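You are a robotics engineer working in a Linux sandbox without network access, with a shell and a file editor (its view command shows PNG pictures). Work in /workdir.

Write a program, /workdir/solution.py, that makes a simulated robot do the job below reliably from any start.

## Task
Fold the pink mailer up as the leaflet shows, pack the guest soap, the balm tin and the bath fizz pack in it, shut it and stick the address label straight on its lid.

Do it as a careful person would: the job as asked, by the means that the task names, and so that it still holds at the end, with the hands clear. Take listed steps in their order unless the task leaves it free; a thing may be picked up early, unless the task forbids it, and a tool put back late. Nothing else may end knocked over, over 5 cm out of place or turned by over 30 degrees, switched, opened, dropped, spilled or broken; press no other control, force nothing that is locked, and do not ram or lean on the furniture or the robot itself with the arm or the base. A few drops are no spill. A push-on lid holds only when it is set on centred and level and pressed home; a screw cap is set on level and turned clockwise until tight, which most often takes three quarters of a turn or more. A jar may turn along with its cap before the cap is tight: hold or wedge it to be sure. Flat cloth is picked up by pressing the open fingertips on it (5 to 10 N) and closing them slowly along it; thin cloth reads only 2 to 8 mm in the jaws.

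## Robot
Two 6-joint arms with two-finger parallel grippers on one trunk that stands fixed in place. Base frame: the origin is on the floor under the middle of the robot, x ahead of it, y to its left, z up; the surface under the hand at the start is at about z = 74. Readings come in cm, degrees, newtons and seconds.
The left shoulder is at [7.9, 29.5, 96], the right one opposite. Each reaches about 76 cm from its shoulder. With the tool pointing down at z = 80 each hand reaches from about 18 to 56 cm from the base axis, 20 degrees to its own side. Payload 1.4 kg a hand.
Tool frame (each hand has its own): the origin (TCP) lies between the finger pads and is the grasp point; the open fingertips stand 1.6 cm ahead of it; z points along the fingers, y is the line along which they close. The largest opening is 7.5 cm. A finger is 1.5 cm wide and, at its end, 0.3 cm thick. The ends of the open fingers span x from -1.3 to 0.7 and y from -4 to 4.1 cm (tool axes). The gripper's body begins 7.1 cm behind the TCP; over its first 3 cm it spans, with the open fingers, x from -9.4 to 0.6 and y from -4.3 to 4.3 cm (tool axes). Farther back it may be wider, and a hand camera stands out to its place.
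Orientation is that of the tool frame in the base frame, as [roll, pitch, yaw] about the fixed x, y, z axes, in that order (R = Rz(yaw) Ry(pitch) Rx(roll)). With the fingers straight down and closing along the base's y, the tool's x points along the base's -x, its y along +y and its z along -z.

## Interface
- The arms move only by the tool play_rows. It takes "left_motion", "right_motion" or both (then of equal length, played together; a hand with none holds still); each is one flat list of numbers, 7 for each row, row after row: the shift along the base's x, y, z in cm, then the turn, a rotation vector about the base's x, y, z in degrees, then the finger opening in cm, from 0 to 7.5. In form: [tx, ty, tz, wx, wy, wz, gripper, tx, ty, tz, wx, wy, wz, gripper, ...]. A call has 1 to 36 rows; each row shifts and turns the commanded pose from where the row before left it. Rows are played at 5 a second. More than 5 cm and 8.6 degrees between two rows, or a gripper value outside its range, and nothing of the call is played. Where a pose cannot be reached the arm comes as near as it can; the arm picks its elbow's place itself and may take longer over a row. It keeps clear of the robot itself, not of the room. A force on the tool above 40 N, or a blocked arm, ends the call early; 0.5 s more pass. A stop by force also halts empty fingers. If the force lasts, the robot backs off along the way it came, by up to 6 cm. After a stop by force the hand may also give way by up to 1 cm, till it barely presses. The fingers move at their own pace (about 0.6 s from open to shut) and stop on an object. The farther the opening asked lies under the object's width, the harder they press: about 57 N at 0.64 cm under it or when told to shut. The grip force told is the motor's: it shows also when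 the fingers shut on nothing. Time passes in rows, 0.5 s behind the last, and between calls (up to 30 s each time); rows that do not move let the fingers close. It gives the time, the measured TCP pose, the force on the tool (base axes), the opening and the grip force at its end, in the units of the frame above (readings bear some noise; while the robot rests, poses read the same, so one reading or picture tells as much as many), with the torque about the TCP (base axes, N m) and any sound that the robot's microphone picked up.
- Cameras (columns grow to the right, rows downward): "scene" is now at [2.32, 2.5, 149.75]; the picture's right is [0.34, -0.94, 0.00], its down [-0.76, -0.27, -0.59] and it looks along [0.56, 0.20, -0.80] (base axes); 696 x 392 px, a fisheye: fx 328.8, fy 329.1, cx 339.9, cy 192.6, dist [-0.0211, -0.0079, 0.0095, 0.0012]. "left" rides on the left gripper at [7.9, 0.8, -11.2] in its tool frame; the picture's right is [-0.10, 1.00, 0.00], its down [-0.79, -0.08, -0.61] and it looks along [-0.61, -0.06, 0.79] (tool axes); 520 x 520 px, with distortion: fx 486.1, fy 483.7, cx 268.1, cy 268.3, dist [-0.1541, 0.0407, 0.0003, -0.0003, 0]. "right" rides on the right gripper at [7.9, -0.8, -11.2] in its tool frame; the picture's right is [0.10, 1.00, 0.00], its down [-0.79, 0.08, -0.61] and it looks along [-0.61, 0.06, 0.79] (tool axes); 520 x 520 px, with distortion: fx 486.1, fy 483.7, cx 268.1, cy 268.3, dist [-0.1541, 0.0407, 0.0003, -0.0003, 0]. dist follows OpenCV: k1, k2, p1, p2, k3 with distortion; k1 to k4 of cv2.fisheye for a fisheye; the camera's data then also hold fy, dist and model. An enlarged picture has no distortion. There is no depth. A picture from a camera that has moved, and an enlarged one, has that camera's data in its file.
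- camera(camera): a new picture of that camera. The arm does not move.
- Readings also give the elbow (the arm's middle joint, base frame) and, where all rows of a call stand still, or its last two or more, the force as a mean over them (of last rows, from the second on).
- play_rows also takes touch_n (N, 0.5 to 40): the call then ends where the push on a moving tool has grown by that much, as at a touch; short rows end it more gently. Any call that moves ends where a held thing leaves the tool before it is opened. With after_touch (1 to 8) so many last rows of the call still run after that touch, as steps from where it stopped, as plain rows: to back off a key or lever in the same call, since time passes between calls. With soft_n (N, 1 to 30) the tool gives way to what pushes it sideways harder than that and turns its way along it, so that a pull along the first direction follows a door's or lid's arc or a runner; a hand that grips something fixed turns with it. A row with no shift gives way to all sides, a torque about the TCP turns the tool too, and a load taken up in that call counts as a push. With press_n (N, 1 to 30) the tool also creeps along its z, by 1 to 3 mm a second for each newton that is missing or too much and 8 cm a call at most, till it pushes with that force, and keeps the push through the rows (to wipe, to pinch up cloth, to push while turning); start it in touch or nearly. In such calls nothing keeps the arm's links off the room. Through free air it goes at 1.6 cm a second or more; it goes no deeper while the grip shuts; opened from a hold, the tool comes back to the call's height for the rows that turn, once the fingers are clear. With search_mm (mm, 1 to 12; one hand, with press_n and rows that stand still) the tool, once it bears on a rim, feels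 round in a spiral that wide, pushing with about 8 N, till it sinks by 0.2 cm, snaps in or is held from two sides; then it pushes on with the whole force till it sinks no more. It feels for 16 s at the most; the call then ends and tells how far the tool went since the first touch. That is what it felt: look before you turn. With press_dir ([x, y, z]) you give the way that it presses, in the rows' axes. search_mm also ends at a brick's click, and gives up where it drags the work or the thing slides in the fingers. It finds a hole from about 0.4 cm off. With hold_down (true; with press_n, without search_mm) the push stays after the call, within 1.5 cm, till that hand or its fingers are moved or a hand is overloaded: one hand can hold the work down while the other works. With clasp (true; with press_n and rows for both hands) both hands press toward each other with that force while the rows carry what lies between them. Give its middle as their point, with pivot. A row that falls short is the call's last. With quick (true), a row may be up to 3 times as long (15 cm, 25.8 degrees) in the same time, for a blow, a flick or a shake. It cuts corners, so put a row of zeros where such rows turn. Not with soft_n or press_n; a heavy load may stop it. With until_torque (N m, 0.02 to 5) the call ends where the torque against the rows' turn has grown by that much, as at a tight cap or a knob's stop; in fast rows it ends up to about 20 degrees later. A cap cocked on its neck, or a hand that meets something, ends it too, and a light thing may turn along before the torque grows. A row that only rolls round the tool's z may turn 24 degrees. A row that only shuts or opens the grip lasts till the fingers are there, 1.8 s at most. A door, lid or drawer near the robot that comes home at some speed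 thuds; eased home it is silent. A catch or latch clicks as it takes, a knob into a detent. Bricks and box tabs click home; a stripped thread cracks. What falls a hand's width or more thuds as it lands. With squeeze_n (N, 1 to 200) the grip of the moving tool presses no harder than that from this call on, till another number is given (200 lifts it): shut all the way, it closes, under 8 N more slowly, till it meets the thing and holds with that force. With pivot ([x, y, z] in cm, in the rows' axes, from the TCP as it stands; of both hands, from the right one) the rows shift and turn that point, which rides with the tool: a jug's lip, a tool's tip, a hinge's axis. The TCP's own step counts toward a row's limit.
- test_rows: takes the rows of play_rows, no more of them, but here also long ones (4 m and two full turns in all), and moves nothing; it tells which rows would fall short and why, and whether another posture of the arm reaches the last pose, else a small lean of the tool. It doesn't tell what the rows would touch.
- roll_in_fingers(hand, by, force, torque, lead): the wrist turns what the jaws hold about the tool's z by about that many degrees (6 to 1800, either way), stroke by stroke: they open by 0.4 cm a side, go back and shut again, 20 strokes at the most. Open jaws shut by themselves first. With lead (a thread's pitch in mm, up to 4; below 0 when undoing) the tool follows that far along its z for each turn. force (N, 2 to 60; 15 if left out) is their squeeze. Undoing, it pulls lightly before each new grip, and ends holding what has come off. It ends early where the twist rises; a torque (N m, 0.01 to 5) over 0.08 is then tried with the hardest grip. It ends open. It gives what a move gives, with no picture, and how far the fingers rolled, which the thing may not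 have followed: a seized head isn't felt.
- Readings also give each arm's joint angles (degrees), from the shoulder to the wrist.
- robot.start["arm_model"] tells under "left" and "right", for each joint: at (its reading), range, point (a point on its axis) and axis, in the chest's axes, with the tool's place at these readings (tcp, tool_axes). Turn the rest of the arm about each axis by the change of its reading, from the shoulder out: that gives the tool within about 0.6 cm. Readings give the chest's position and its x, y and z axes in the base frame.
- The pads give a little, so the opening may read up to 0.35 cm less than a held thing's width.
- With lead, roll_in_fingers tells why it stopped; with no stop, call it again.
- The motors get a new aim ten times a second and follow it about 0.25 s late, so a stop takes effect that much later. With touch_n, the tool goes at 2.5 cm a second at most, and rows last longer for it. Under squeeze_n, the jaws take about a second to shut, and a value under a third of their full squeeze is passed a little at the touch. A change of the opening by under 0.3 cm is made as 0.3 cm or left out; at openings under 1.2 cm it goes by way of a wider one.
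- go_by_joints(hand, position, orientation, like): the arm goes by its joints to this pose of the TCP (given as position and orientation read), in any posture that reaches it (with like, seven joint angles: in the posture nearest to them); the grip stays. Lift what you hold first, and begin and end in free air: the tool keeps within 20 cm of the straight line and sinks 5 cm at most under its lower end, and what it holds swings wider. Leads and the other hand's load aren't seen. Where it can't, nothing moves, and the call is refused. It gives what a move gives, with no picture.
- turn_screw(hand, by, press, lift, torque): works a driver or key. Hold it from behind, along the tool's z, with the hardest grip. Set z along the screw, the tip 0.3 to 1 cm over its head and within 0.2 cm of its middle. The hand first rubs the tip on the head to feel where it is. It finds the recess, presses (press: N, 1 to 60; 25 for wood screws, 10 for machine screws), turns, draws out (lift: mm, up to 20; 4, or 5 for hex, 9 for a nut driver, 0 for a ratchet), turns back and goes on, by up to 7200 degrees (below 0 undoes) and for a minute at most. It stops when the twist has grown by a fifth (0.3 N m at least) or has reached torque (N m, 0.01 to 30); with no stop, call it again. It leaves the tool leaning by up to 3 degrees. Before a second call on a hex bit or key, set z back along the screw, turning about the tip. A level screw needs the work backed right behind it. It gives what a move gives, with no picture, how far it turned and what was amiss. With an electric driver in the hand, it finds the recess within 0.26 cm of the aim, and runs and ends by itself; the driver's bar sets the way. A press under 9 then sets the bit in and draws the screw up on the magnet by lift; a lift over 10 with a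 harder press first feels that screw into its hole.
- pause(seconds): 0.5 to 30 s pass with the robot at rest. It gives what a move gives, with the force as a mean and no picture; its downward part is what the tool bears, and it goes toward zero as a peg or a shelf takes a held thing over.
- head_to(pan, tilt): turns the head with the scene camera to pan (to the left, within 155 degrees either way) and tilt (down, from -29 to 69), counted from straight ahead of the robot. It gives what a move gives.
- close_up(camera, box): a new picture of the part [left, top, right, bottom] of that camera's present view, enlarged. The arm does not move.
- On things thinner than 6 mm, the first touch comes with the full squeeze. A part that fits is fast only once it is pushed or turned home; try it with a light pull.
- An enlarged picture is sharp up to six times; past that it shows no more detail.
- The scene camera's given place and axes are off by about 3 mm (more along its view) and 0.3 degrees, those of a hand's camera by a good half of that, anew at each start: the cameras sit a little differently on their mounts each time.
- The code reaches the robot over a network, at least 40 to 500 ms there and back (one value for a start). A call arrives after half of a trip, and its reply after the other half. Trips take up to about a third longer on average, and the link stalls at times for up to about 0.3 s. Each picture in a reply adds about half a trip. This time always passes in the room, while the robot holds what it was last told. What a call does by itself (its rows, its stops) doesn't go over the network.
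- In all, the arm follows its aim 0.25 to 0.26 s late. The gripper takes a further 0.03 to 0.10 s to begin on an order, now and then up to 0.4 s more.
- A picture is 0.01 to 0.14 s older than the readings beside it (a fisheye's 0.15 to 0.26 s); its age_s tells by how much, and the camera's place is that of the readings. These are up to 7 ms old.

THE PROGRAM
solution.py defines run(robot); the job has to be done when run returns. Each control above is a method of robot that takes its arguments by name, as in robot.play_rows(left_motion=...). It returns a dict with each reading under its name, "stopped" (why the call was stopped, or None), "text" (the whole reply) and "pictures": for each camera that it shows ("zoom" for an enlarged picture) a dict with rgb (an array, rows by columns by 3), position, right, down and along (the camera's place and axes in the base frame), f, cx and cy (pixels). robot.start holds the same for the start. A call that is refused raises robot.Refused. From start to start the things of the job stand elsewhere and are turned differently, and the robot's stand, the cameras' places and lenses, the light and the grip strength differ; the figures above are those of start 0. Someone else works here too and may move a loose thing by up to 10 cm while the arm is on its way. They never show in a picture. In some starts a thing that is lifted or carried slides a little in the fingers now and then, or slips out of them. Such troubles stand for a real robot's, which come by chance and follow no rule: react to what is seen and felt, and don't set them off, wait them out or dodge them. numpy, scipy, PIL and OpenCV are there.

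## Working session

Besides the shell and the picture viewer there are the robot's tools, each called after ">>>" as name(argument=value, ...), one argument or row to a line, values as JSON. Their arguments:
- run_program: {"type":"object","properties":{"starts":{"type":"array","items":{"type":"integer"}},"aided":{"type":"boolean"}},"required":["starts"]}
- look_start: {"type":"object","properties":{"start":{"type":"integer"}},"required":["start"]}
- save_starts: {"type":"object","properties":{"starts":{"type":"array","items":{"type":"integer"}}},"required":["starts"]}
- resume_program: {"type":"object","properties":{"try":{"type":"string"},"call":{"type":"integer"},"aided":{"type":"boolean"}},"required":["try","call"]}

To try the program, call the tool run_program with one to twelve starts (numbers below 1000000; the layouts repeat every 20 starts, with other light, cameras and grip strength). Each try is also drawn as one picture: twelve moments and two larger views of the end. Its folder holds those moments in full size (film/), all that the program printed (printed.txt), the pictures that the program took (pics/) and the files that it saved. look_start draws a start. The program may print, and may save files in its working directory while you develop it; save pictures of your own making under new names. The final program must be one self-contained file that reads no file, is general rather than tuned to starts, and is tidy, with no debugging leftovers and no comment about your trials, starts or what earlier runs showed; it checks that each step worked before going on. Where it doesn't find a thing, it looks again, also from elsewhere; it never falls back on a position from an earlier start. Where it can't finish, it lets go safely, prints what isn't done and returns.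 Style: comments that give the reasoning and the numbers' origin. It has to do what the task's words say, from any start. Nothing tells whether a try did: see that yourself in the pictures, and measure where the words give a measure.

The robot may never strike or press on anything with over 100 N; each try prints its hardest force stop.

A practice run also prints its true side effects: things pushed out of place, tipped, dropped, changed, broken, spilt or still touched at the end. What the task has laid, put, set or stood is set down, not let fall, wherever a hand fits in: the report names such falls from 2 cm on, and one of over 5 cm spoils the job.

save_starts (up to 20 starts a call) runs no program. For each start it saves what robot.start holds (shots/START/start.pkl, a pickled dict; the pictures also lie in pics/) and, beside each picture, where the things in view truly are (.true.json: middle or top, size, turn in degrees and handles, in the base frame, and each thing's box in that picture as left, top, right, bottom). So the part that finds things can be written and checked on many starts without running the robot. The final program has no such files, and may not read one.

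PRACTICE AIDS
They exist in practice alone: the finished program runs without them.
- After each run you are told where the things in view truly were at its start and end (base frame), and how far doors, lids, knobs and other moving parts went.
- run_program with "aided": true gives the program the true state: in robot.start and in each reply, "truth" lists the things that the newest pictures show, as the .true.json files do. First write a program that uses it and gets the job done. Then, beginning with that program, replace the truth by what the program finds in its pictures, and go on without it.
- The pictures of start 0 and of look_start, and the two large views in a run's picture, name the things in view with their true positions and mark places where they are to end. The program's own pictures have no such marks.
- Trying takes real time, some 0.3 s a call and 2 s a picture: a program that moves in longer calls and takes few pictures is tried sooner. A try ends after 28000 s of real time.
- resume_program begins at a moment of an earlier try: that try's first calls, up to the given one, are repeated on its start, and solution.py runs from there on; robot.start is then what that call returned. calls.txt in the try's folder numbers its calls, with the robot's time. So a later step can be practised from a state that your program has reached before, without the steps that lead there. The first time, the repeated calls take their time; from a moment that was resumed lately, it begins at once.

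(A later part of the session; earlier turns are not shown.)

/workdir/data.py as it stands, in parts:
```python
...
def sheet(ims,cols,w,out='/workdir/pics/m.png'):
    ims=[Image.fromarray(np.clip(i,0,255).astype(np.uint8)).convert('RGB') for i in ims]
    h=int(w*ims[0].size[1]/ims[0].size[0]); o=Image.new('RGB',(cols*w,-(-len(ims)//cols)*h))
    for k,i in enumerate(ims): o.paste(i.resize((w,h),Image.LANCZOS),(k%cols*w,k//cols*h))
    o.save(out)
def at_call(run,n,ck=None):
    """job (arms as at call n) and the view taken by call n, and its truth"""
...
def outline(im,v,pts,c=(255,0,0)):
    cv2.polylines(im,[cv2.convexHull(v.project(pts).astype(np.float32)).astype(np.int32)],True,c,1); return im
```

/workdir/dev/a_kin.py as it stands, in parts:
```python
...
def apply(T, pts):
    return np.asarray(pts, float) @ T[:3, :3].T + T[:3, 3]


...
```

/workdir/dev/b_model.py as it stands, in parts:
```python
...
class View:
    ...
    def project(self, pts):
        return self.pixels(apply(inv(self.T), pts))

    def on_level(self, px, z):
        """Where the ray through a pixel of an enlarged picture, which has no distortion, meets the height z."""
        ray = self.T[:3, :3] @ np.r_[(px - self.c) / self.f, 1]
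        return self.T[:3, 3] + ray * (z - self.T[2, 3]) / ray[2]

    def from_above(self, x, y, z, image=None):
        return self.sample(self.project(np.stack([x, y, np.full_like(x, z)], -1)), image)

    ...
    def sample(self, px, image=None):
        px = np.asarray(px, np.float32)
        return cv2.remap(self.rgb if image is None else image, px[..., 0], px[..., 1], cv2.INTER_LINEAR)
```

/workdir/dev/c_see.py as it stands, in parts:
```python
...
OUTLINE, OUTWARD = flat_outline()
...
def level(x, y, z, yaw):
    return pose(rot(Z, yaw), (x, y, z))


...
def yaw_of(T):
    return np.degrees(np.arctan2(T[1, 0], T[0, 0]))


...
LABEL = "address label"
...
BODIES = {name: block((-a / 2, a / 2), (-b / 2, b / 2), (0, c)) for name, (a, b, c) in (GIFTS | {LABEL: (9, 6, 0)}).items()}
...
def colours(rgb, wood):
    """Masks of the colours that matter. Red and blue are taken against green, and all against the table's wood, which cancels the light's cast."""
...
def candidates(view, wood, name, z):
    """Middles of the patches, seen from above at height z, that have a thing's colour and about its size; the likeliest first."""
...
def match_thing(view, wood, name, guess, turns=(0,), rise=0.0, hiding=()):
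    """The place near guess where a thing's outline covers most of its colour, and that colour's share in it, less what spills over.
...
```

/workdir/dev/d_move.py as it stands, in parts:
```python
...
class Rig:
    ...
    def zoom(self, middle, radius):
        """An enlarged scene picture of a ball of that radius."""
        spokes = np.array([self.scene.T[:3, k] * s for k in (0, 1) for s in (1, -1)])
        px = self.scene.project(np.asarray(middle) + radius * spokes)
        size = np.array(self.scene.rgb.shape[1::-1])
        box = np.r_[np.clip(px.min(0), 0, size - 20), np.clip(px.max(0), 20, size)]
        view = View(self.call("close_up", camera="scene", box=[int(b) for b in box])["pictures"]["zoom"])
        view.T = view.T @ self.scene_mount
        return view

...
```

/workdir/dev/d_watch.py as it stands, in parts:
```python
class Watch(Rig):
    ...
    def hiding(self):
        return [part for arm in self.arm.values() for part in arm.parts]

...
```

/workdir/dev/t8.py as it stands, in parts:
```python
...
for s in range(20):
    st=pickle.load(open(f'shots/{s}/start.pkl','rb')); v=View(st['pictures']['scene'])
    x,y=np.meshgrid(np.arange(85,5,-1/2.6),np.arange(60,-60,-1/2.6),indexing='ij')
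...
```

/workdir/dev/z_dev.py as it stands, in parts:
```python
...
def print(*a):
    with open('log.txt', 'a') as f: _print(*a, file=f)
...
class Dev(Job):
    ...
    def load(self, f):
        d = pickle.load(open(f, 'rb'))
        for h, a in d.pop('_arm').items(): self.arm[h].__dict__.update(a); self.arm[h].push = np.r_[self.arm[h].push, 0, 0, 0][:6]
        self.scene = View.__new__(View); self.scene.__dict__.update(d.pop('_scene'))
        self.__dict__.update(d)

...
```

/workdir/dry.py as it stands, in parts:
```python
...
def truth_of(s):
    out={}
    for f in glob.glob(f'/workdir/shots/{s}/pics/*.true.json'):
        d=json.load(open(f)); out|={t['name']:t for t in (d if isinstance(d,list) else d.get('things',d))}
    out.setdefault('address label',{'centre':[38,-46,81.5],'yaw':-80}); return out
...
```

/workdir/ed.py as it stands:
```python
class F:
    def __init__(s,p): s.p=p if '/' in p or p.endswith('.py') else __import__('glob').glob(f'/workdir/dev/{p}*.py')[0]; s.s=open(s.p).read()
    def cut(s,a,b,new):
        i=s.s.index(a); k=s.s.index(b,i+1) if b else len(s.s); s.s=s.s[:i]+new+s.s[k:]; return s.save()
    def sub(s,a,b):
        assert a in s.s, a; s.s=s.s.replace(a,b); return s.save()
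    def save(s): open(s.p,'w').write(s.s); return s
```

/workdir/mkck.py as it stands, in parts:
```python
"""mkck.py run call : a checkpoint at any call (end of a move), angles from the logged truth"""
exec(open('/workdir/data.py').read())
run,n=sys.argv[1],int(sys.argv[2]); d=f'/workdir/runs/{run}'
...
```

```bash
cd /workdir && grep -E "^20[3-9] |^21[0-2] " runs/101_start5/log.txt | cut -c1-220; cat runs/102_start5/calls.txt | tail -22 | cut -c1-150; ls runs/102_start5/film
```

```text
203 r[-1.4 -8.6 1.7] e[-1.1 -0.1 -1.1] r[-1 3 1] f[ 0.3 -0.5 2.5] w0.9/35 box[-0.3 0.1 0.6] 1/2 B~90 F~86 LBe=90 LFe=95 RBe=90 RFe=90 Ri=111 Ro=90 Rt=69
204 r[-1.4 -8.6 1.6] e[-1.1 -0.1 -1.2] r[-1 3 1] f[ 0.5 -0.5 2.1] w0.9/34 box[-0.3 0.1 0.6] 1/2 B~90 F~86 LBe=90 LFe=95 RBe=90 RFe=90 Ri=110 Ro=90 Rt=70
205 r[-1.9 -8.7 0.6] e[-1.6 -0.2 -0.8] r[-1 4 1] f[ 2. 0. -15.6] w0.9/33 box[-0.4 0.1 0.1] 1/0 B~90 F~86 LBe=89 LFe=95 RBe=90 RFe=90 Ri=110 Ro=90 Rt=71
206 r[-1.6 -8.6 7.9] e[-0.2 0.2 -0. ] r[0 0 1] f[ 0.5 -0.4 -0.5] w2.5/0 box[-0.4 0.1 0.2] 1/0 B~90 F~86 LBe=89 LFe=95 RBe=90 RFe=90 Ri=109 Ro=90 Rt=70
207 r[-0.6 -8.6 5.6] e[-0.6 -0.1 0.1] r[-1 1 1] f[ 3.1 0.6 -17. ] w0.0/39 box[-0.3 0.1 0.1] 1/0 B~90 F~86 LBe=89 LFe=95 RBe=90 RFe=90 Ri=108 Ro=90 Rt=70
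208 r[-0. -8.5 8.1] e[0. 0.1 0.1] r[0 0 0] f[ 1.2 0.2 -2. ] w0.0/39 box[-0.3 0.1 0.2] 1/0 B~90 F~86 LBe=89 LFe=95 RBe=90 RFe=90 Ri=108 Ro=90 Rt=70
209 r[-0.2 -8.4 14. ] e[-0.2 0.1 -0. ] r[0 0 1] f[ 0. -0.2 0.5] w0.0/39 box[-0.3 0.1 0.2] 1/0 B=90 F=86 LBe=89 LFe=95 RBe~90 RFe~90 Ri~108 Ro~90 Rt=70
210 r[-20. -41.3 22.3] e[-0.6 0.1 -0.1] r[0 0 1] f[1.3 0.2 3.3] w0.0/39 box[-0.3 0.1 0.2] 1/0 B=90 F=86 LBe=89 LFe=95 RBe~90 RFe~90 Ri=108 Ro~90 Rt~70
211 l[2.1 8.4 8.4] e[ 0. -0.2 0.3] r[0 0 0] f[ 1.1 -0.1 -2. ] w7.5/0 box[-0.5 0.1 0.1] 1/0 B=48 F=86 LBe=89 LFe=95 RBe~90 RFe~90 Ri=58 Ro~90 Rt~70
212 l[-10.7 49.8 22.1] e[-0.1 -0.3 -0.2] r[0 0 0] f[0.2 0.7 3.6] w7.5/0 box[-0.5 0.1 0.1] 1/0 B~48 F~86 LBe~89 LFe~95 RBe~90 RFe=89 Ri=58 Ro=51 Rt=44
195 488.7 s play_rows
196 490.1 s play_rows
197 491.9 s play_rows
198 493.2 s play_rows
199 494.4 s play_rows
200 495.7 s play_rows
201 497.0 s play_rows
202 498.2 s play_rows
203 499.9 s play_rows
204 501.6 s play_rows
205 504.5 s play_rows
206 507.6 s play_rows
207 510.1 s play_rows
208 511.8 s play_rows
209 513.5 s play_rows
210 515.2 s play_rows
211 516.8 s play_rows
212 517.9 s play_rows
213 519.0 s go_by_joints
214 520.2 s go_by_joints
215 520.5 s close_up
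216 523.8 s head_to
00_0s.png
01_30s.png
02_58s.png
03_76s.png
04_107s.png
05_139s.png
06_180s.png
07_229s.png
08_293s.png
09_346s.png
10_433s.png
11_524s.png
```

View /workdir/runs/102_start5/film.png

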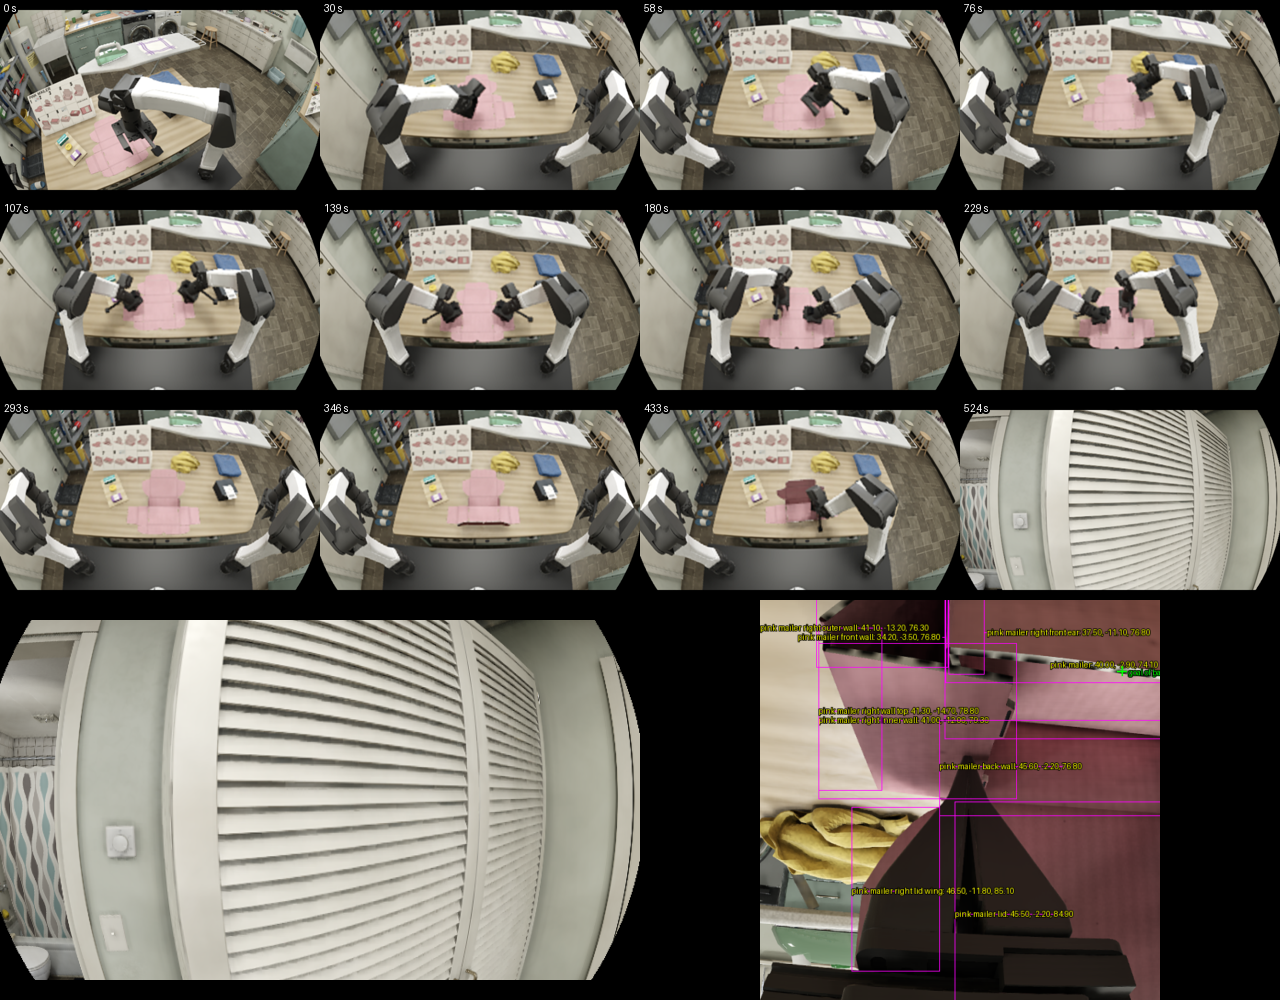

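```bash
cd /workdir && ./P 101_start5 141 166 | cut -c1-170; echo; ./P 101_start9 152 177 | cut -c1-170
```

```text
141 @ 174 box[-0.3 0.2 0.2] -0/0
142 l[-4.8 3.8 7.3] e[-0.5 -0. -0.3] f[0. 1.4 3.3] w0.0/39 box[-0.3 0.2 0.2] -0/0
143 @ 176 box[-0.3 0.2 0.2] -0/0
144 l[-4.7 4.2 0. ] e[-0.3 -0.1 -0.2] f[ -0.9 2. -13.1] w0.0/39 box[-0.3 0.2 0.1] -0/0 F=72
145 r[ -7.1 -11.1 2.3] e[-3.1 0.4 0.5] f[ 4.3 -0.6 -3.8] w0.0/36 box[-0. 0.6 0.1] 4/0 F=74 RFe=19
146 r[ -6.4 -10.9 2.4] e[-2.4 0.7 0.6] f[ 4.9 0.6 -4.5] w0.0/36 box[0.1 0.7 0.2] 4/0 RFe=35
147 r[-2.8 -8.8 1.9] e[-0.4 0.8 0.1] f[1. 1. 1.3] w0.0/36 box[0.2 0.8 0.1] 6/0 RFe=95
148 r[-3.5 -6.8 1.5] e[-0.7 -0.2 -0.3] f[-0.9 3.2 -1.9] w0.0/36 box[0.2 0.8 0.1] 6/0 RFe=148
149 r[-4.6 -5.6 2. ] e[ 0.3 -0.5 0.2] f[-1.9 3.7 -3.9] w0.0/36 box[0.2 0.8 0.1] 5/0 F=64 RFe=172
150 r[ -2.4 -10.2 9. ] e[0.3 0.1 0.2] f[-0.2 0.4 -1.4] w0.0/37 box[0.2 0.8 0.1] 5/0 F=69 RFe=91
151 l[-4.1 3.6 9.8] e[ 0.3 -0.2 0.4] f[-0.2 -0. -0.4] w0.0/40
152 l[-13.6 49.5 22.6] e[-0. -0.2 0.2] f[-0.1 0.3 1.2] w0.0/40 r[-12.6 -42.3 22.6] e[ 0.1 -0. 0.2] f[-0.3 -0.1 -1.4] w0.0/36 box[0.2 0.8 0.1] 5/0
153 @ 187 box[-0.5 0.2 0.1] -0/0
154 r[-4.5 -3.9 7.4] e[-0.2 -0.1 -0.2] f[ 0.3 0.3 -0.5] w0.0/36 box[-0.5 0.2 0.1] -0/0
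   SEE 155 [-0.   0.   0.8] front:69>86
155 @ 190 box[-0.5 0.2 0.1] -0/0
156 r[-4.4 -4.4 0.1] e[ 0. -0.1 -0.2] f[ -0.8 -0.2 -17. ] w0.0/36
157 l[-7. 10.9 2.6] e[-3. -0.6 0.8] f[ 4.8 0.3 -5.4] w0.0/40 box[-0.2 -0.1 0.1] -3/0 F=78 LFe=16
158 l[-6.1 10.7 2.6] e[-2.1 -0.8 0.8] f[ 5. -0.9 -4.9] w0.0/39 box[ 0.1 -0.4 0.2] -5/0 LFe=19
159 l[-3.2 9. 2.1] e[-0.8 -0.7 0.3] f[ 1.9 -1.4 0.2] w0.0/39 box[ 0.3 -0.7 0.1] -8/0 LFe=99
160 l[-2.9 6.7 1.6] e[-0.2 0.1 -0.2] f[-1.4 -1.9 -0.3] w0.0/40 box[ 0.3 -0.7 0.1] -8/0 F=78 LFe=151
161 l[-4.3 5.2 2. ] e[0.4 0.1 0.2] f[-2.5 -1.4 -1.2] w0.0/40 box[ 0.2 -0.7 0.1] -7/0 F=59 LFe=172
162 l[-4.5 5.1 2. ] e[ 0.3 -0. 0.2] f[-2.8 -1. -1.3] w0.0/39 box[ 0.2 -0.7 0.1] -7/0 F=55
163 l[-2.8 10.2 9.1] e[-0.1 -0.1 0.3] f[-0.4 1.8 3.1] w0.0/39 box[ 0.2 -0.7 0.1] -7/0 F=69 LFe=95
164 r[-3.7 -4.3 9.7] e[ 0.3 -0.1 0.3] f[ 0.2 1.4 -3.2] w0.0/37 box[ 0.2 -0.8 0.1] -7/0
165 l[-10.1 50. 22.4] e[-0.2 -0.1 0. ] f[0.3 0. 3. ] w0.0/38 r[-17. -41.8 22.6] e[ 0.1 -0.1 0.2] f[-0.2 0.3 -2.4] w0.0/36 box[ 0.2 -0.8 0.1] -7/0
166 @ 202 box[-0.5 0.2 0.1] -0/0

152 l[-4.5 4.2 7. ] e[-0.2 0.4 -0.6] f[-0.3 -0.6 -0.2] w0.0/42 box[-0.6 0.6 0.1] 2/0
153 @ 185 box[-0.6 0.7 0.1] 2/0
154 l[-4.4 4.6 0.1] e[ 0. 0.2 -0.1] f[ -1.2 0.7 -17.1] w0.0/42 box[-0.6 0.7 0.1] 2/0 F=76
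155 r[ -6.2 -11. 2.2] e[-2.2 0.5 0.4] f[ 3.7 -0.3 -3.9] w0.0/44 box[-0.4 0.9 0.1] 4/0 RFe=50
156 r[ -4.1 -10.5 2. ] e[-0.1 1. 0.2] f[ 2.3 0.7 -3.6] w0.0/44 box[-0.4 0.9 0.1] 4/0 RFe=72
157 r[-2.5 -8.7 1.9] e[-0.3 0.4 0.1] f[0.7 0. 2. ] w0.0/44 box[-0.4 0.9 0.1] 4/0 RFe=97
158 r[-3.3 -7. 1.5] e[-0.5 -0.7 -0.3] f[ 0.1 3. -1.1] w0.0/45 box[-0.4 0.9 0.1] 4/0 RFe=129
159 r[-4.7 -5.7 1.5] e[-0. -0.6 -0.3] f[-0.7 2.7 -1.4] w0.0/44 box[-0.4 0.9 0.1] 4/0 F=72 RFe=168
160 r[-4.8 -5.5 1.7] e[ 0. -0.4 -0.1] f[-0.6 2.8 -2.8] w0.0/44 box[-0.4 0.9 0.1] 4/0 RFe=170
161 r[ -2.6 -10. 9. ] e[0.1 0.3 0.2] f[ 0.1 -0.8 1. ] w0.0/45 box[-0.4 0.9 0.1] 4/0 RFe=92
162 l[-3.8 4.1 9.7] e[0.4 0. 0.3] f[-0.6 -0.4 -1.1] w0.0/42 box[-0.5 1. 0.1] 3/0
163 l[-14.3 46.7 22.7] e[0.1 0. 0.3] f[-0.4 -0.1 -1.8] w0.0/43 r[-11.9 -45.2 22.4] e[ 0.1 0.1 -0. ] f[-0.2 -0.2 -0.1] w0.0/44 box[-0.5 1. 0.1] 3/0
164 @ 198 box[-0.6 0.6 0.1] 1/0
165 r[-4.8 -4. 7.3] e[-0.5 -0.2 -0.3] f[ 0.3 -0.4 1.1] w0.0/44 box[-0.6 0.6 0.1] 1/0
166 @ 200 box[-0.6 0.5 0.1] 1/0
167 r[-4.8 -4.3 0.1] e[-0.4 0. -0.2] f[ 0.7 -0.5 -16.9] w0.0/45
168 l[-7.3 11.1 2.5] e[-3.3 -0.4 0.7] f[ 4.6 -0.5 -8.6] w0.0/42 box[-0.6 0.5 0.1] 1/0 F=75 LFe=36
169 l[-4. 10.7 2.3] e[-0. -0.9 0.5] f[ 2. -0.8 -4.5] w0.0/43 box[-0.6 0.5 0.1] 1/0 LFe=71
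170 l[-2.5 9. 1.7] e[-0.3 -0.1 -0.1] f[ 0.4 -1.3 -0.9] w0.0/43 box[-0.6 0.5 0.1] 1/0 LFe=93
171 l[-3.6 7.4 1.2] e[-0.8 0.9 -0.6] f[ 0.2 -4. -3.1] w0.0/42 box[-0.6 0.5 0.1] 1/0 LFe=123
172 l[-4.8 6.1 1.6] e[-0.3 0.9 -0.2] f[-0.4 -4.8 -5. ] w0.0/42 box[-0.6 0.5 0.1] 1/0 F=70 LFe=155
173 l[-5. 5.6 1.7] e[-0.1 0.5 -0.1] f[-0.3 -4.2 -6.1] w0.0/42 box[-0.6 0.5 0.1] 1/0 LFe=162
174 l[-2.3 10.1 9.2] e[ 0.4 -0.2 0.4] f[-0.3 -0. -1. ] w0.0/42 box[-0.6 0.5 0.1] 1/0 LFe=86
175 r[-4.3 -3.6 9.6] e[0.4 0.2 0.3] f[ 0.1 0.7 -1.8] w0.0/44
176 l[-13.3 46.6 22.7] e[0. 0.1 0.3] f[-0.2 -0.3 -1.7] w0.0/43 r[-13.1 -45. 22.5] e[0.2 0.5 0.1] f[-1.1 -1.4 -1. ] w0.0/45 box[-0.6 0.5 0.1] 1/0
177 @ 212 box[-0.5 0.7 0.1] 1/0
```

```bash
cd /workdir && cat > /tmp/l0.py <<'E'
exec(open('/workdir/data.py').read())
run='101_start0'; ims=[]
for n,p,t in map(json.loads,open(f'runs/{run}/truths.jsonl')):
    if n<38: continue
    j,v,t=at_call(run,n)
    if 'scene' in p: print(n,p,[c[:2,3].round(1) for c in candidates(v,j.wood['scene'],LABEL,81.5)], t.get(LABEL,{}).get('centre'))
    else:
        g=v.on_level(np.array(v.rgb.shape[1::-1])/2,81.5); T,sh=match_thing(v,j.wood['scene'],LABEL,level(*g,0),(0,60,120),hiding=j.hiding()); print(n,p,g.round(1),T[:2,3].round(1),round(sh,2))
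        im=v.rgb.copy(); outline(im,v,apply(T,BODIES[LABEL])); 
        for b in j.hiding(): outline(im,v,b,(0,255,0))
        ims.append(im); ims.append(np.repeat(colours(v.rgb,j.wood['scene'])[LABEL][...,None]*255.,3,2))
sheet(ims[:8],4,330)
E
python3 /tmp/l0.py
```

```text
38 048_scene.png [array([30.1, 55.2])] [45.2, -35.6, 81.5]
39 049_zoom.png [42.4 33.7 81.5] [55.2 34.4] 0.41
40 050_scene.png [array([30.1, 55.2])] [45.2, -35.6, 81.5]
41 051_zoom.png [29.5 55.6 81.5] [30.  54.8] 0.46
44 054_scene.png [array([30.3, 57.5]), array([17.1, 54.7])] [45.2, -35.6, 81.5]
45 055_zoom.png [30.  57.8 81.5] [30.3 56.9] 0.48
46 056_zoom.png [16.6 54.9 81.5] [11.6 49.4] 0.11
49 059_scene.png [array([30.1, 53.6]), array([30.9, 63.5]), array([ 17.2, -53.7])] [45.2, -35.6, 81.5]
50 060_zoom.png [29.6 54.8 81.5] [30.1 52.9] 0.47
51 061_zoom.png [30.4 64.6 81.5] [30.7 72.6] -0.43
52 062_zoom.png [ 16.8 -53.6  81.5] [ 12.3 -48.6] -0.01
55 065_scene.png [array([29.4, 54.9])] [45.2, -35.6, 81.5]
56 066_zoom.png [29.5 55.2 81.5] [29.3 55. ] 0.46
59 069_scene.png [array([30.2, 55.2])] [45.2, -35.6, 81.5]
60 070_zoom.png [29.8 55.6 81.5] [30.  54.9] 0.46
61 071_zoom.png [34.9 -7.4 81.5] [52.4 -7.3] 0.0
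```

View /workdir/pics/m.png

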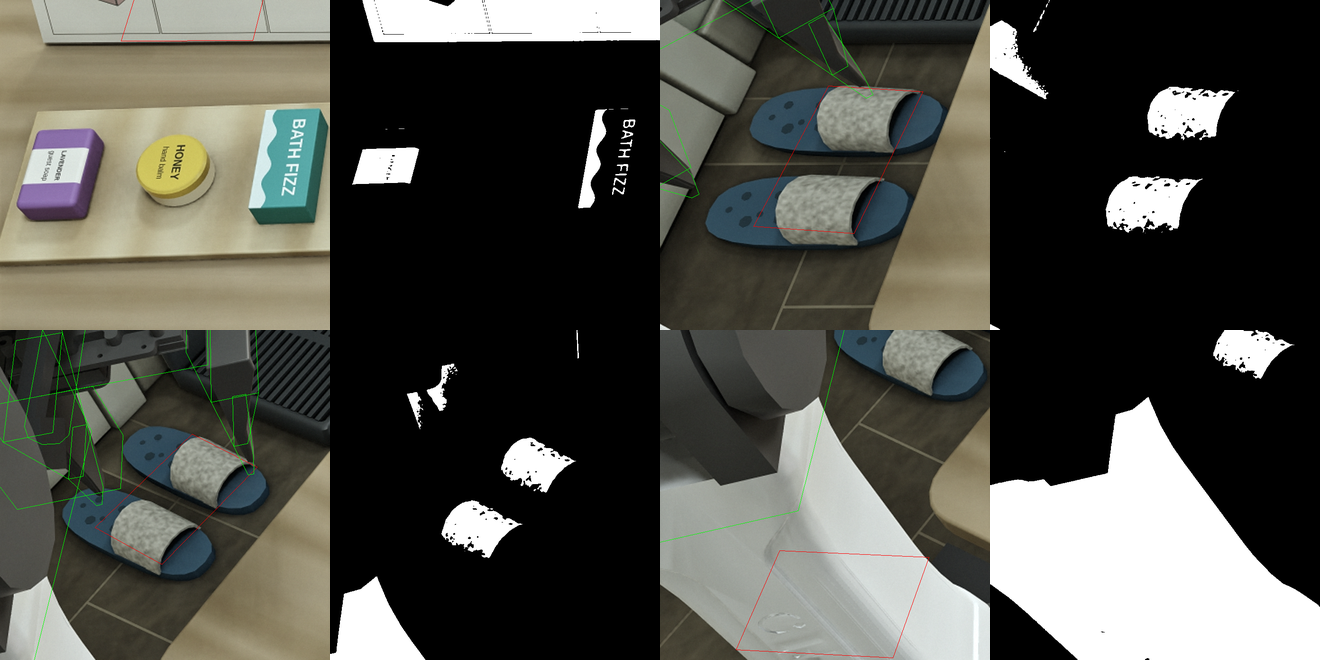

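```bash
cd /workdir && cat > /tmp/l1.py <<'E'
exec(open('/workdir/data.py').read())
ims=[]
for run in ('101_start0','101_start5','101_start9'):
    n=[n for n,p,t in map(json.loads,open(f'runs/{run}/truths.jsonl')) if 'scene' in p and n>33][0]
    j,v,t=at_call(run,n)
    x, y = np.meshgrid(np.arange(15, 75, 0.25), np.arange(-65, 65, 0.25), indexing="ij")
    im=v.from_above(x,y,81.5); m=colours(im,j.wood['scene'])
    ims+=[im[::-1,::-1],(np.dstack([m[LABEL],m[LABEL],m[LABEL]|m['dark']])*255.)[::-1,::-1]]
sheet(ims,2,620)
E
python3 /tmp/l1.py; cat tthing.py | head -40
```

```text
exec(open('/workdir/data.py').read())
ims=[]
def draw(v,body):
    im=v.rgb.copy(); im[cv2.morphologyEx(shadow(v,[body]),cv2.MORPH_GRADIENT,np.ones((3,3)))>0]=(255,0,0); ims.append(im)
for run in sys.argv[1:]:
    d='/workdir/runs/'+run; j=Dry(R0); j.load(d+'/ck_survey.pkl')
    recs=[r for r in map(json.loads,open(d+'/truths.jsonl'))]; rec=[r for r in recs if r[0]<=j.ncall][-4:]
    wood=np.median(j.scene.sample(j.scene.project(apply(j.box,OUTLINE+1.5*OUTWARD))[None])[0],0); out=run[4:]; t0=time.time()
    for name,(n,p,_) in zip(list(GIFTS)+[LABEL],rec):
        T=j.places[name]; h=BODIES[name][:,2].max(); c=candidates(j.scene,wood,name,T[2,3]+.7*h)
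        v=load_view(d+'/pics/'+p); v.T=v.T@j.scene_mount
        k=np.argsort([apart(level(*T[:3,3],0),x) for x in c]); out+=f' #{k[0]}' if len(k) and k[0] else ''; c=[c[i] for i in k]
        if not c: out+=' | NONE'; continue
        P,share=match_thing(v,wood,name,raised(c[0],-.7*h),(0,60,120))
        out+=f' | {len(c)} {np.linalg.norm(c[0][:2,3]-T[:2,3]):.1f} {(P-T)[:2,3].round(1)} {(yaw_of(P)-yaw_of(T)+90)%(360 if name==LABEL else 180)-90:.0f} {share:.2f}'
    print(' '.join(out.split()),f'{time.time()-t0:.0f}s')
    for name,(n,p,_) in zip(GIFTS,[r for r in recs if r[0]>j.ncall and 'left' in r[1]]):
        with open(d+'/arms.pkl','rb') as f:
            while (a:=pickle.load(f))[0]<n: j.arm['left'].__dict__.update(a[1]['left'])
        arm=j.arm['left']; v=load_view(d+'/pics/'+p); v.T=arm.now@inv(arm.read)@v.T@arm.mount; T=j.places[name]
        P,share=match_thing(v,wood*.85,name,T,rise=.3,hiding=arm_parts('left',arm.q_read+arm.error(arm.q_read),arm.width)[:4]); print('  ',name,between(T,P).round(1),round(share,2)); draw(v,apply(P,COLOURED[name]))
if ims: sheet(ims[:6],3,330)
```

View /workdir/pics/m.png

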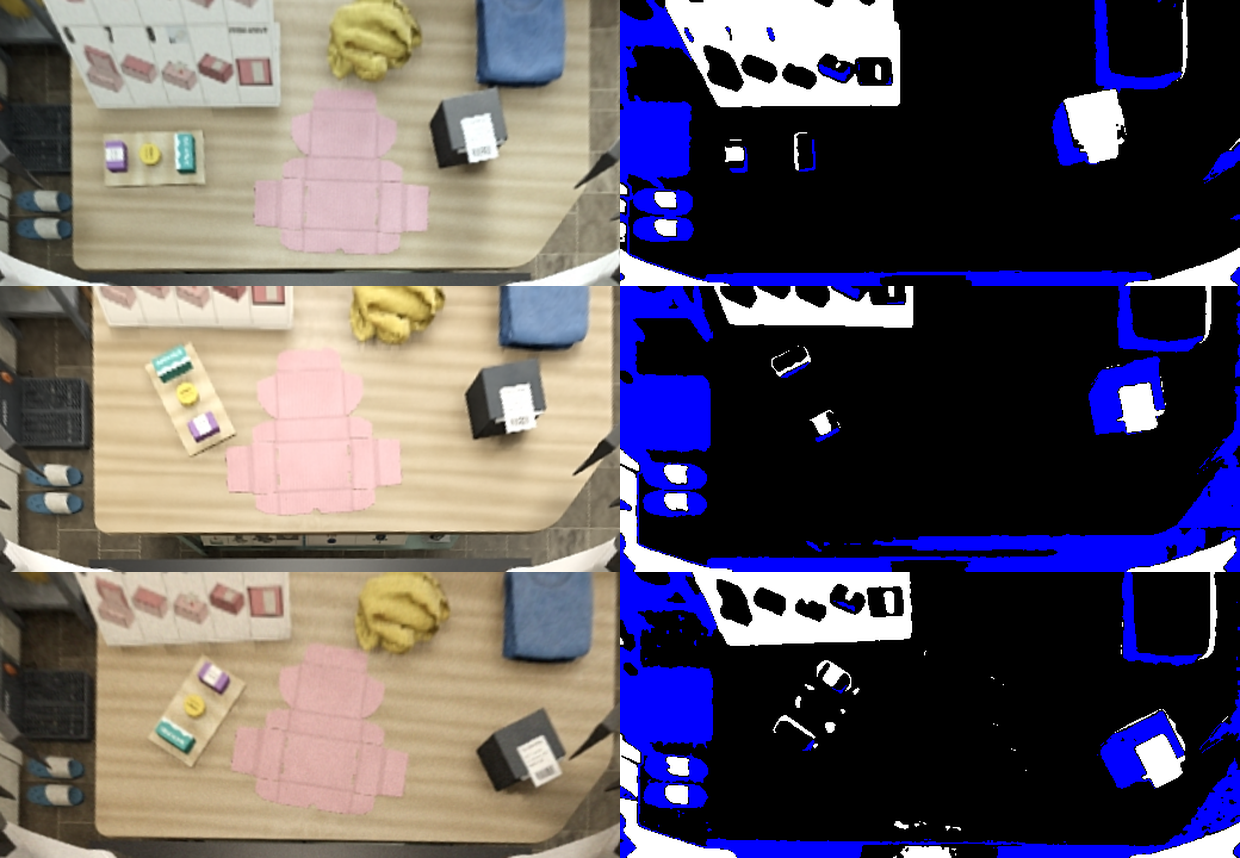

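>>> save_starts(
  starts=[20,21,22,23,24,25,26,27,28,29,30,31,32,33,34,35,36,37,38,39],
)

```text
shots/20: start.pkl, pics/000_scene.true.json, pics/000_right.true.json, pics/000_left.true.json
shots/21: start.pkl, pics/000_scene.true.json, pics/000_right.true.json, pics/000_left.true.json
shots/22: start.pkl, pics/000_scene.true.json, pics/000_right.true.json, pics/000_left.true.json
shots/23: start.pkl, pics/000_scene.true.json, pics/000_right.true.json, pics/000_left.true.json
shots/24: start.pkl, pics/000_scene.true.json, pics/000_right.true.json, pics/000_left.true.json
shots/25: start.pkl, pics/000_scene.true.json, pics/000_right.true.json, pics/000_left.true.json
shots/26: start.pkl, pics/000_scene.true.json, pics/000_right.true.json, pics/000_left.true.json
shots/27: start.pkl, pics/000_scene.true.json, pics/000_right.true.json, pics/000_left.true.json
shots/28: start.pkl, pics/000_scene.true.json, pics/000_right.true.json, pics/000_left.true.json
shots/29: start.pkl, pics/000_scene.true.json, pics/000_right.true.json, pics/000_left.true.json
shots/30: start.pkl, pics/000_scene.true.json, pics/000_right.true.json, pics/000_left.true.json
shots/31: start.pkl, pics/000_scene.true.json, pics/000_right.true.json, pics/000_left.true.json
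shots/32: start.pkl, pics/000_scene.true.json, pics/000_right.true.json, pics/000_left.true.json
shots/33: start.pkl, pics/000_scene.true.json, pics/000_right.true.json, pics/000_left.true.json
shots/34: start.pkl, pics/000_scene.true.json, pics/000_right.true.json, pics/000_left.true.json
shots/35: start.pkl, pics/000_scene.true.json, pics/000_right.true.json, pics/000_left.true.json
shots/36: start.pkl, pics/000_scene.true.json, pics/000_right.true.json, pics/000_left.true.json
shots/37: start.pkl, pics/000_scene.true.json, pics/000_right.true.json, pics/000_left.true.json
shots/38: start.pkl, pics/000_scene.true.json, pics/000_right.true.json, pics/000_left.true.json
shots/39: start.pkl, pics/000_scene.true.json, pics/000_right.true.json, pics/000_left.true.json
```

```bash
cd /workdir && ls shots | tr '\n' ' '; cat > /tmp/l2.py <<'E'
exec(open('/workdir/data.py').read())
ims=[]
for s in sorted(map(int,os.listdir('shots'))):
    st=pickle.load(open(f'shots/{s}/start.pkl','rb')); v=View(st['pictures']['scene'])
    f=glob.glob(f'shots/{s}/pics/*scene.true.json')[0]; d=json.load(open(f)); t={t['name']:t for t in (d if isinstance(d,list) else d.get('things',d))}
    if LABEL not in t: continue
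    c=t[LABEL]['centre']; x,y=np.meshgrid(c[0]+np.arange(14,-12,-.125),c[1]+np.arange(13,-13,-.125),indexing='ij')
    im=v.from_above(x,y,81.5).copy(); cv2.putText(im,str(s),(3,20),0,.7,(255,0,0),2); ims.append(im)
sheet(ims,8,170)
E
python3 /tmp/l2.py
```

```text
0 1 10 11 12 13 14 15 16 17 18 19 2 20 21 22 23 24 25 26 27 28 29 3 30 31 32 33 34 35 36 37 38 39 4 5 6 7 8 9 
```

View /workdir/pics/m.png

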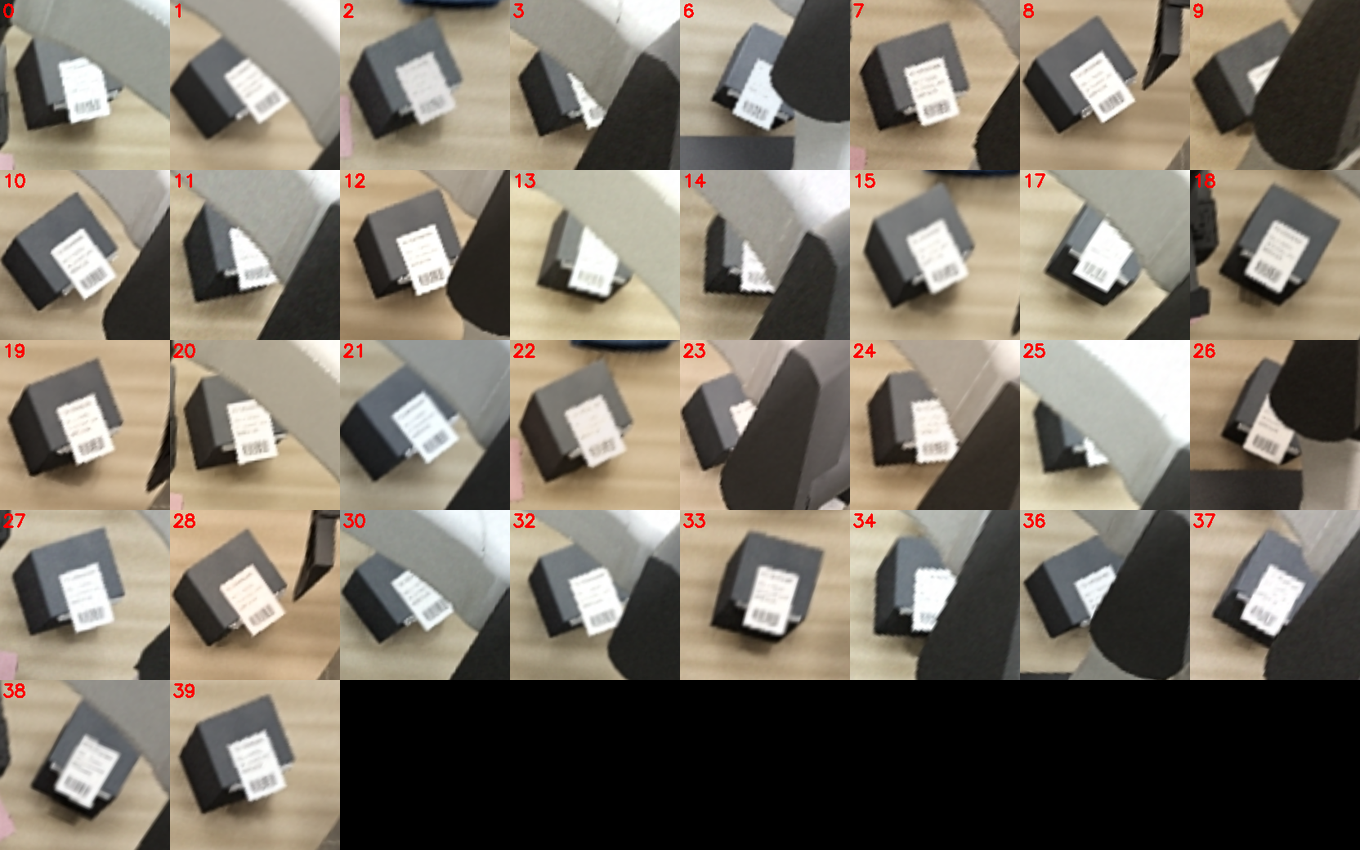

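```bash
cd /workdir && cp -r dev dev_bak_102 && python3 - <<'E'
from ed import F
F('c_').sub('''    return {"guest soap": (blue''','''    paper = light > np.maximum(-0.25, cv2.dilate(light, np.ones((len(light) // 4,) * 2)) - 0.3)
    return {"guest soap": (blue''').sub('LABEL: grey & (light > -0.25),','LABEL: grey & paper,').sub('"dark": (blue > 0) & (light < -0.4),','"dark": (blue > 0) & (light < -0.4) | grey & ~paper,')
E
cat > /tmp/l3.py <<'E'
exec(open('/workdir/data.py').read())
ims=[]
for s in sorted(map(int,os.listdir('shots'))):
    st=pickle.load(open(f'shots/{s}/start.pkl','rb')); v=View(st['pictures']['scene']); t=truth_of(s)
    f=glob.glob(f'shots/{s}/pics/*scene.true.json')[0]
    if LABEL not in open(f).read() or s not in (2,7,8,10,12,15,18,19,22,27,28,33,38,39): continue
    b=level(*t['pink mailer']['centre'][:2],74,t['pink mailer']['yaw']+90)
    wood=np.median(v.sample(v.project(apply(b,OUTLINE+1.5*OUTWARD))[None])[0],0)
    c=candidates(v,wood,LABEL,81.5); print(s,[round(np.linalg.norm(x[:2,3]-t[LABEL]['centre'][:2]),1).item() for x in c],end='; ')
print()
for run in sorted(glob.glob('runs/10[01]_*')):
    run=run[5:]; out=run
    for n,p,t in map(json.loads,open(f'runs/{run}/truths.jsonl')):
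        if not 38<=n<=43: continue
        j,v,t=at_call(run,n)
        if LABEL not in t: continue
        c=t[LABEL]['centre']
        if 'scene' in p: out+=str([round(np.linalg.norm(x[:2,3]-c[:2]),1).item() for x in candidates(v,j.wood['scene'],LABEL,81.5)])
        elif np.linalg.norm(v.on_level(np.array(v.rgb.shape[1::-1])/2,81.5)-c)<4:
            T,sh=match_thing(v,j.wood['scene'],LABEL,level(*c,0),(0,60,120),hiding=j.hiding()); out+=f' {(T[:2,3]-c[:2]).round(1)} {(yaw_of(T)-t[LABEL]["yaw"]-90+180)%360-180:.0f} {sh:.2f}'
    print(out)
E
python3 /tmp/l3.py
```

```text
2 [0.6, 93.2, 35.8]; 7 [0.4, 26.0]; 8 [0.8, 26.6, 89.6]; 10 [0.3, 102.5, 23.6]; 12 [0.4, 19.3, 88.9, 90.2]; 15 [0.9, 38.6]; 18 [1.0, 103.7]; 19 [0.4, 94.9, 28.7, 101.7]; 22 [0.2, 92.8]; 27 [0.7, 19.8]; 28 [0.5, 94.4, 27.5]; 33 [1.0]; 38 [0.2, 90.2, 19.5]; 39 [0.9, 94.7]; 
100_start11[0.3, 36.1, 100.5, 107.3][0.3, 36.1, 100.4, 107.3] [0.1 0. ] 0 0.77
100_start3[29.1, 2.0, 98.3, 103.2][29.1, 2.0, 98.3, 103.2] [-2.  -0.8] -2 0.82
100_start5[0.9, 33.8, 97.8, 107.7, 105.0][1.0, 33.8, 97.8, 107.6, 105.0] [ 0.7 -0.4] 0 0.81
100_start8[0.4, 31.9, 93.2, 91.6][0.4, 31.9, 93.2, 91.6] [ 0.2 -0.1] -0 0.81
101_start0[0.8, 91.9, 97.8, 35.0][0.8, 91.9, 97.8, 35.0]
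101_start10[0.9, 32.6, 92.1, 94.1][0.8, 32.6, 92.1, 94.1] [-0.2 -0.9] -0 0.79
101_start11[0.2, 36.1, 100.5, 107.3][0.3, 36.1, 100.4, 107.3] [0.1 0. ] -0 0.78
101_start17[0.2, 98.2, 106.6, 28.1][0.2, 98.1, 106.6, 28.1] [-0.4 -0.2] 0 0.80
101_start3[2.0, 29.2, 98.3, 103.2][2.0, 29.2, 98.3, 103.2] [-2.1 -0.8] -2 0.82
101_start5[1.0, 33.8, 97.7, 107.6, 105.1][1.0, 33.8, 97.7, 107.6, 105.1] [ 0.7 -0.5] 0 0.80
101_start8[0.4, 31.8, 93.1, 91.6][0.4, 31.8, 93.1, 91.6] [ 0.3 -0. ] -0 0.81
101_start9[0.8, 20.7, 100.3, 110.7, 104.8][0.8, 20.7, 110.7, 100.3, 104.8] [-0.2 -0.9] -2 0.80
```

```bash
cd /workdir && cat > /tmp/l4.py <<'E'
exec(open('/workdir/data.py').read())
ims=[]
for run in sorted(glob.glob('runs/101_*'))[1:]:
    D=pickle.load(open(run+'/ck_survey.pkl','rb')); t=D['truth']
    print(run[5:],'box',(D['box'][:2,3]-t['pink mailer']['centre'][:2]).round(1),round(yaw_of(D['box'])-t['pink mailer']['yaw']-90,1),*[(n[-4:],(D['places'][n][:2,3]-t[n]['centre'][:2]).round(1).tolist()) for n in BODIES],D['dev_fit'][0][2:10].round(1))
for run in ('101_start3','101_start10','101_start9'):
  for n,p,t in map(json.loads,open(f'runs/{run}/truths.jsonl')):
    if 41<=n<=43 and 'zoom' in p:
        j,v,t=at_call(run,n)
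        if LABEL not in t: continue
        c=t[LABEL]['centre']
        if np.linalg.norm(v.on_level(np.array(v.rgb.shape[1::-1])/2,81.5)-c)<4:
            T,sh=match_thing(v,j.wood['scene'],LABEL,level(*c,0),(0,60,120),hiding=j.hiding()); im=v.rgb.copy(); outline(im,v,apply(T,BODIES[LABEL])); outline(im,v,apply(level(*c,t[LABEL]['yaw']+90),BODIES[LABEL]),(0,255,0)); ims.append(im); print(t[LABEL])
sheet(ims,3,400)
E
python3 /tmp/l4.py
```

```text
101_start10 box [ 0.  -0.6] -0.4 ('soap', [0.4, -0.6]) ('pack', [0.4, -0.5]) (' tin', [0.4, -0.5]) ('abel', [-0.2, -0.9]) [-0.  -0.1 -0.1  0.2 -0.3  0.4  0.6  0.2]
101_start11 box [-0.4  0.3] 0.4 ('soap', [-0.6, 0.8]) ('pack', [-0.4, 0.7]) (' tin', [-0.6, 0.7]) ('abel', [0.0, 0.1]) [-0.  -0.1  0.   0.8 -0.8  0.  -0.1 -0.2]
101_start17 box [-0.7  0. ] 0.6 ('soap', [-0.9, 0.3]) ('pack', [-0.9, 0.4]) (' tin', [-1.0, 0.2]) ('abel', [-0.4, -0.2]) [-0.  -0.  -0.   0.9 -0.5  0.   0.1 -0.2]
101_start3 box [-0.8 -0.5] -1.2 ('soap', [-0.1, -0.3]) ('pack', [0.3, -0.3]) (' tin', [0.1, -0.3]) ('abel', [-2.0, -0.8]) [-0.  -0.1  0.1  0.5 -1.3  0.1  0.1  1.3]
101_start5 box [ 0.5 -0.2] -0.3 ('soap', [0.6, 0.1]) ('pack', [0.6, 0.1]) (' tin', [0.5, 0.0]) ('abel', [0.7, -0.5]) [ 0.  -0.1 -0.   0.1 -0.5  0.3 -0.2  0.2]
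101_start8 box [0.5 0.2] -0.4 ('soap', [0.6, 0.4]) ('pack', [0.4, 0.3]) (' tin', [0.4, 0.4]) ('abel', [0.3, -0.0]) [ 0.  -0.1  0.   0.2 -0.6  0.2  0.1 -0.1]
101_start9 box [ 0.5 -0.7] -0.9 ('soap', [1.2, -0.9]) ('pack', [1.2, -0.6]) (' tin', [1.1, -0.7]) ('abel', [-0.2, -0.9]) [-0.  -0.1 -0.1  0.2 -0.1  0.4  0.4  0.6]
{'name': 'address label', 'centre': [40.2, -42.4, 81.5], 'size': [6.0, 9.0, 0.0], 'yaw': -69.0, 'tilt': 0, 'foot_top_z': [81.4, 81.6]}
{'name': 'address label', 'centre': [38.2, -34.5, 81.5], 'size': [6.0, 9.0, 0.0], 'yaw': -54.0, 'tilt': 0, 'foot_top_z': [81.4, 81.6]}
{'name': 'address label', 'centre': [35.3, -47.5, 81.5], 'size': [6.0, 9.0, 0.0], 'yaw': -62.0, 'tilt': 0, 'foot_top_z': [81.4, 81.6]}
```

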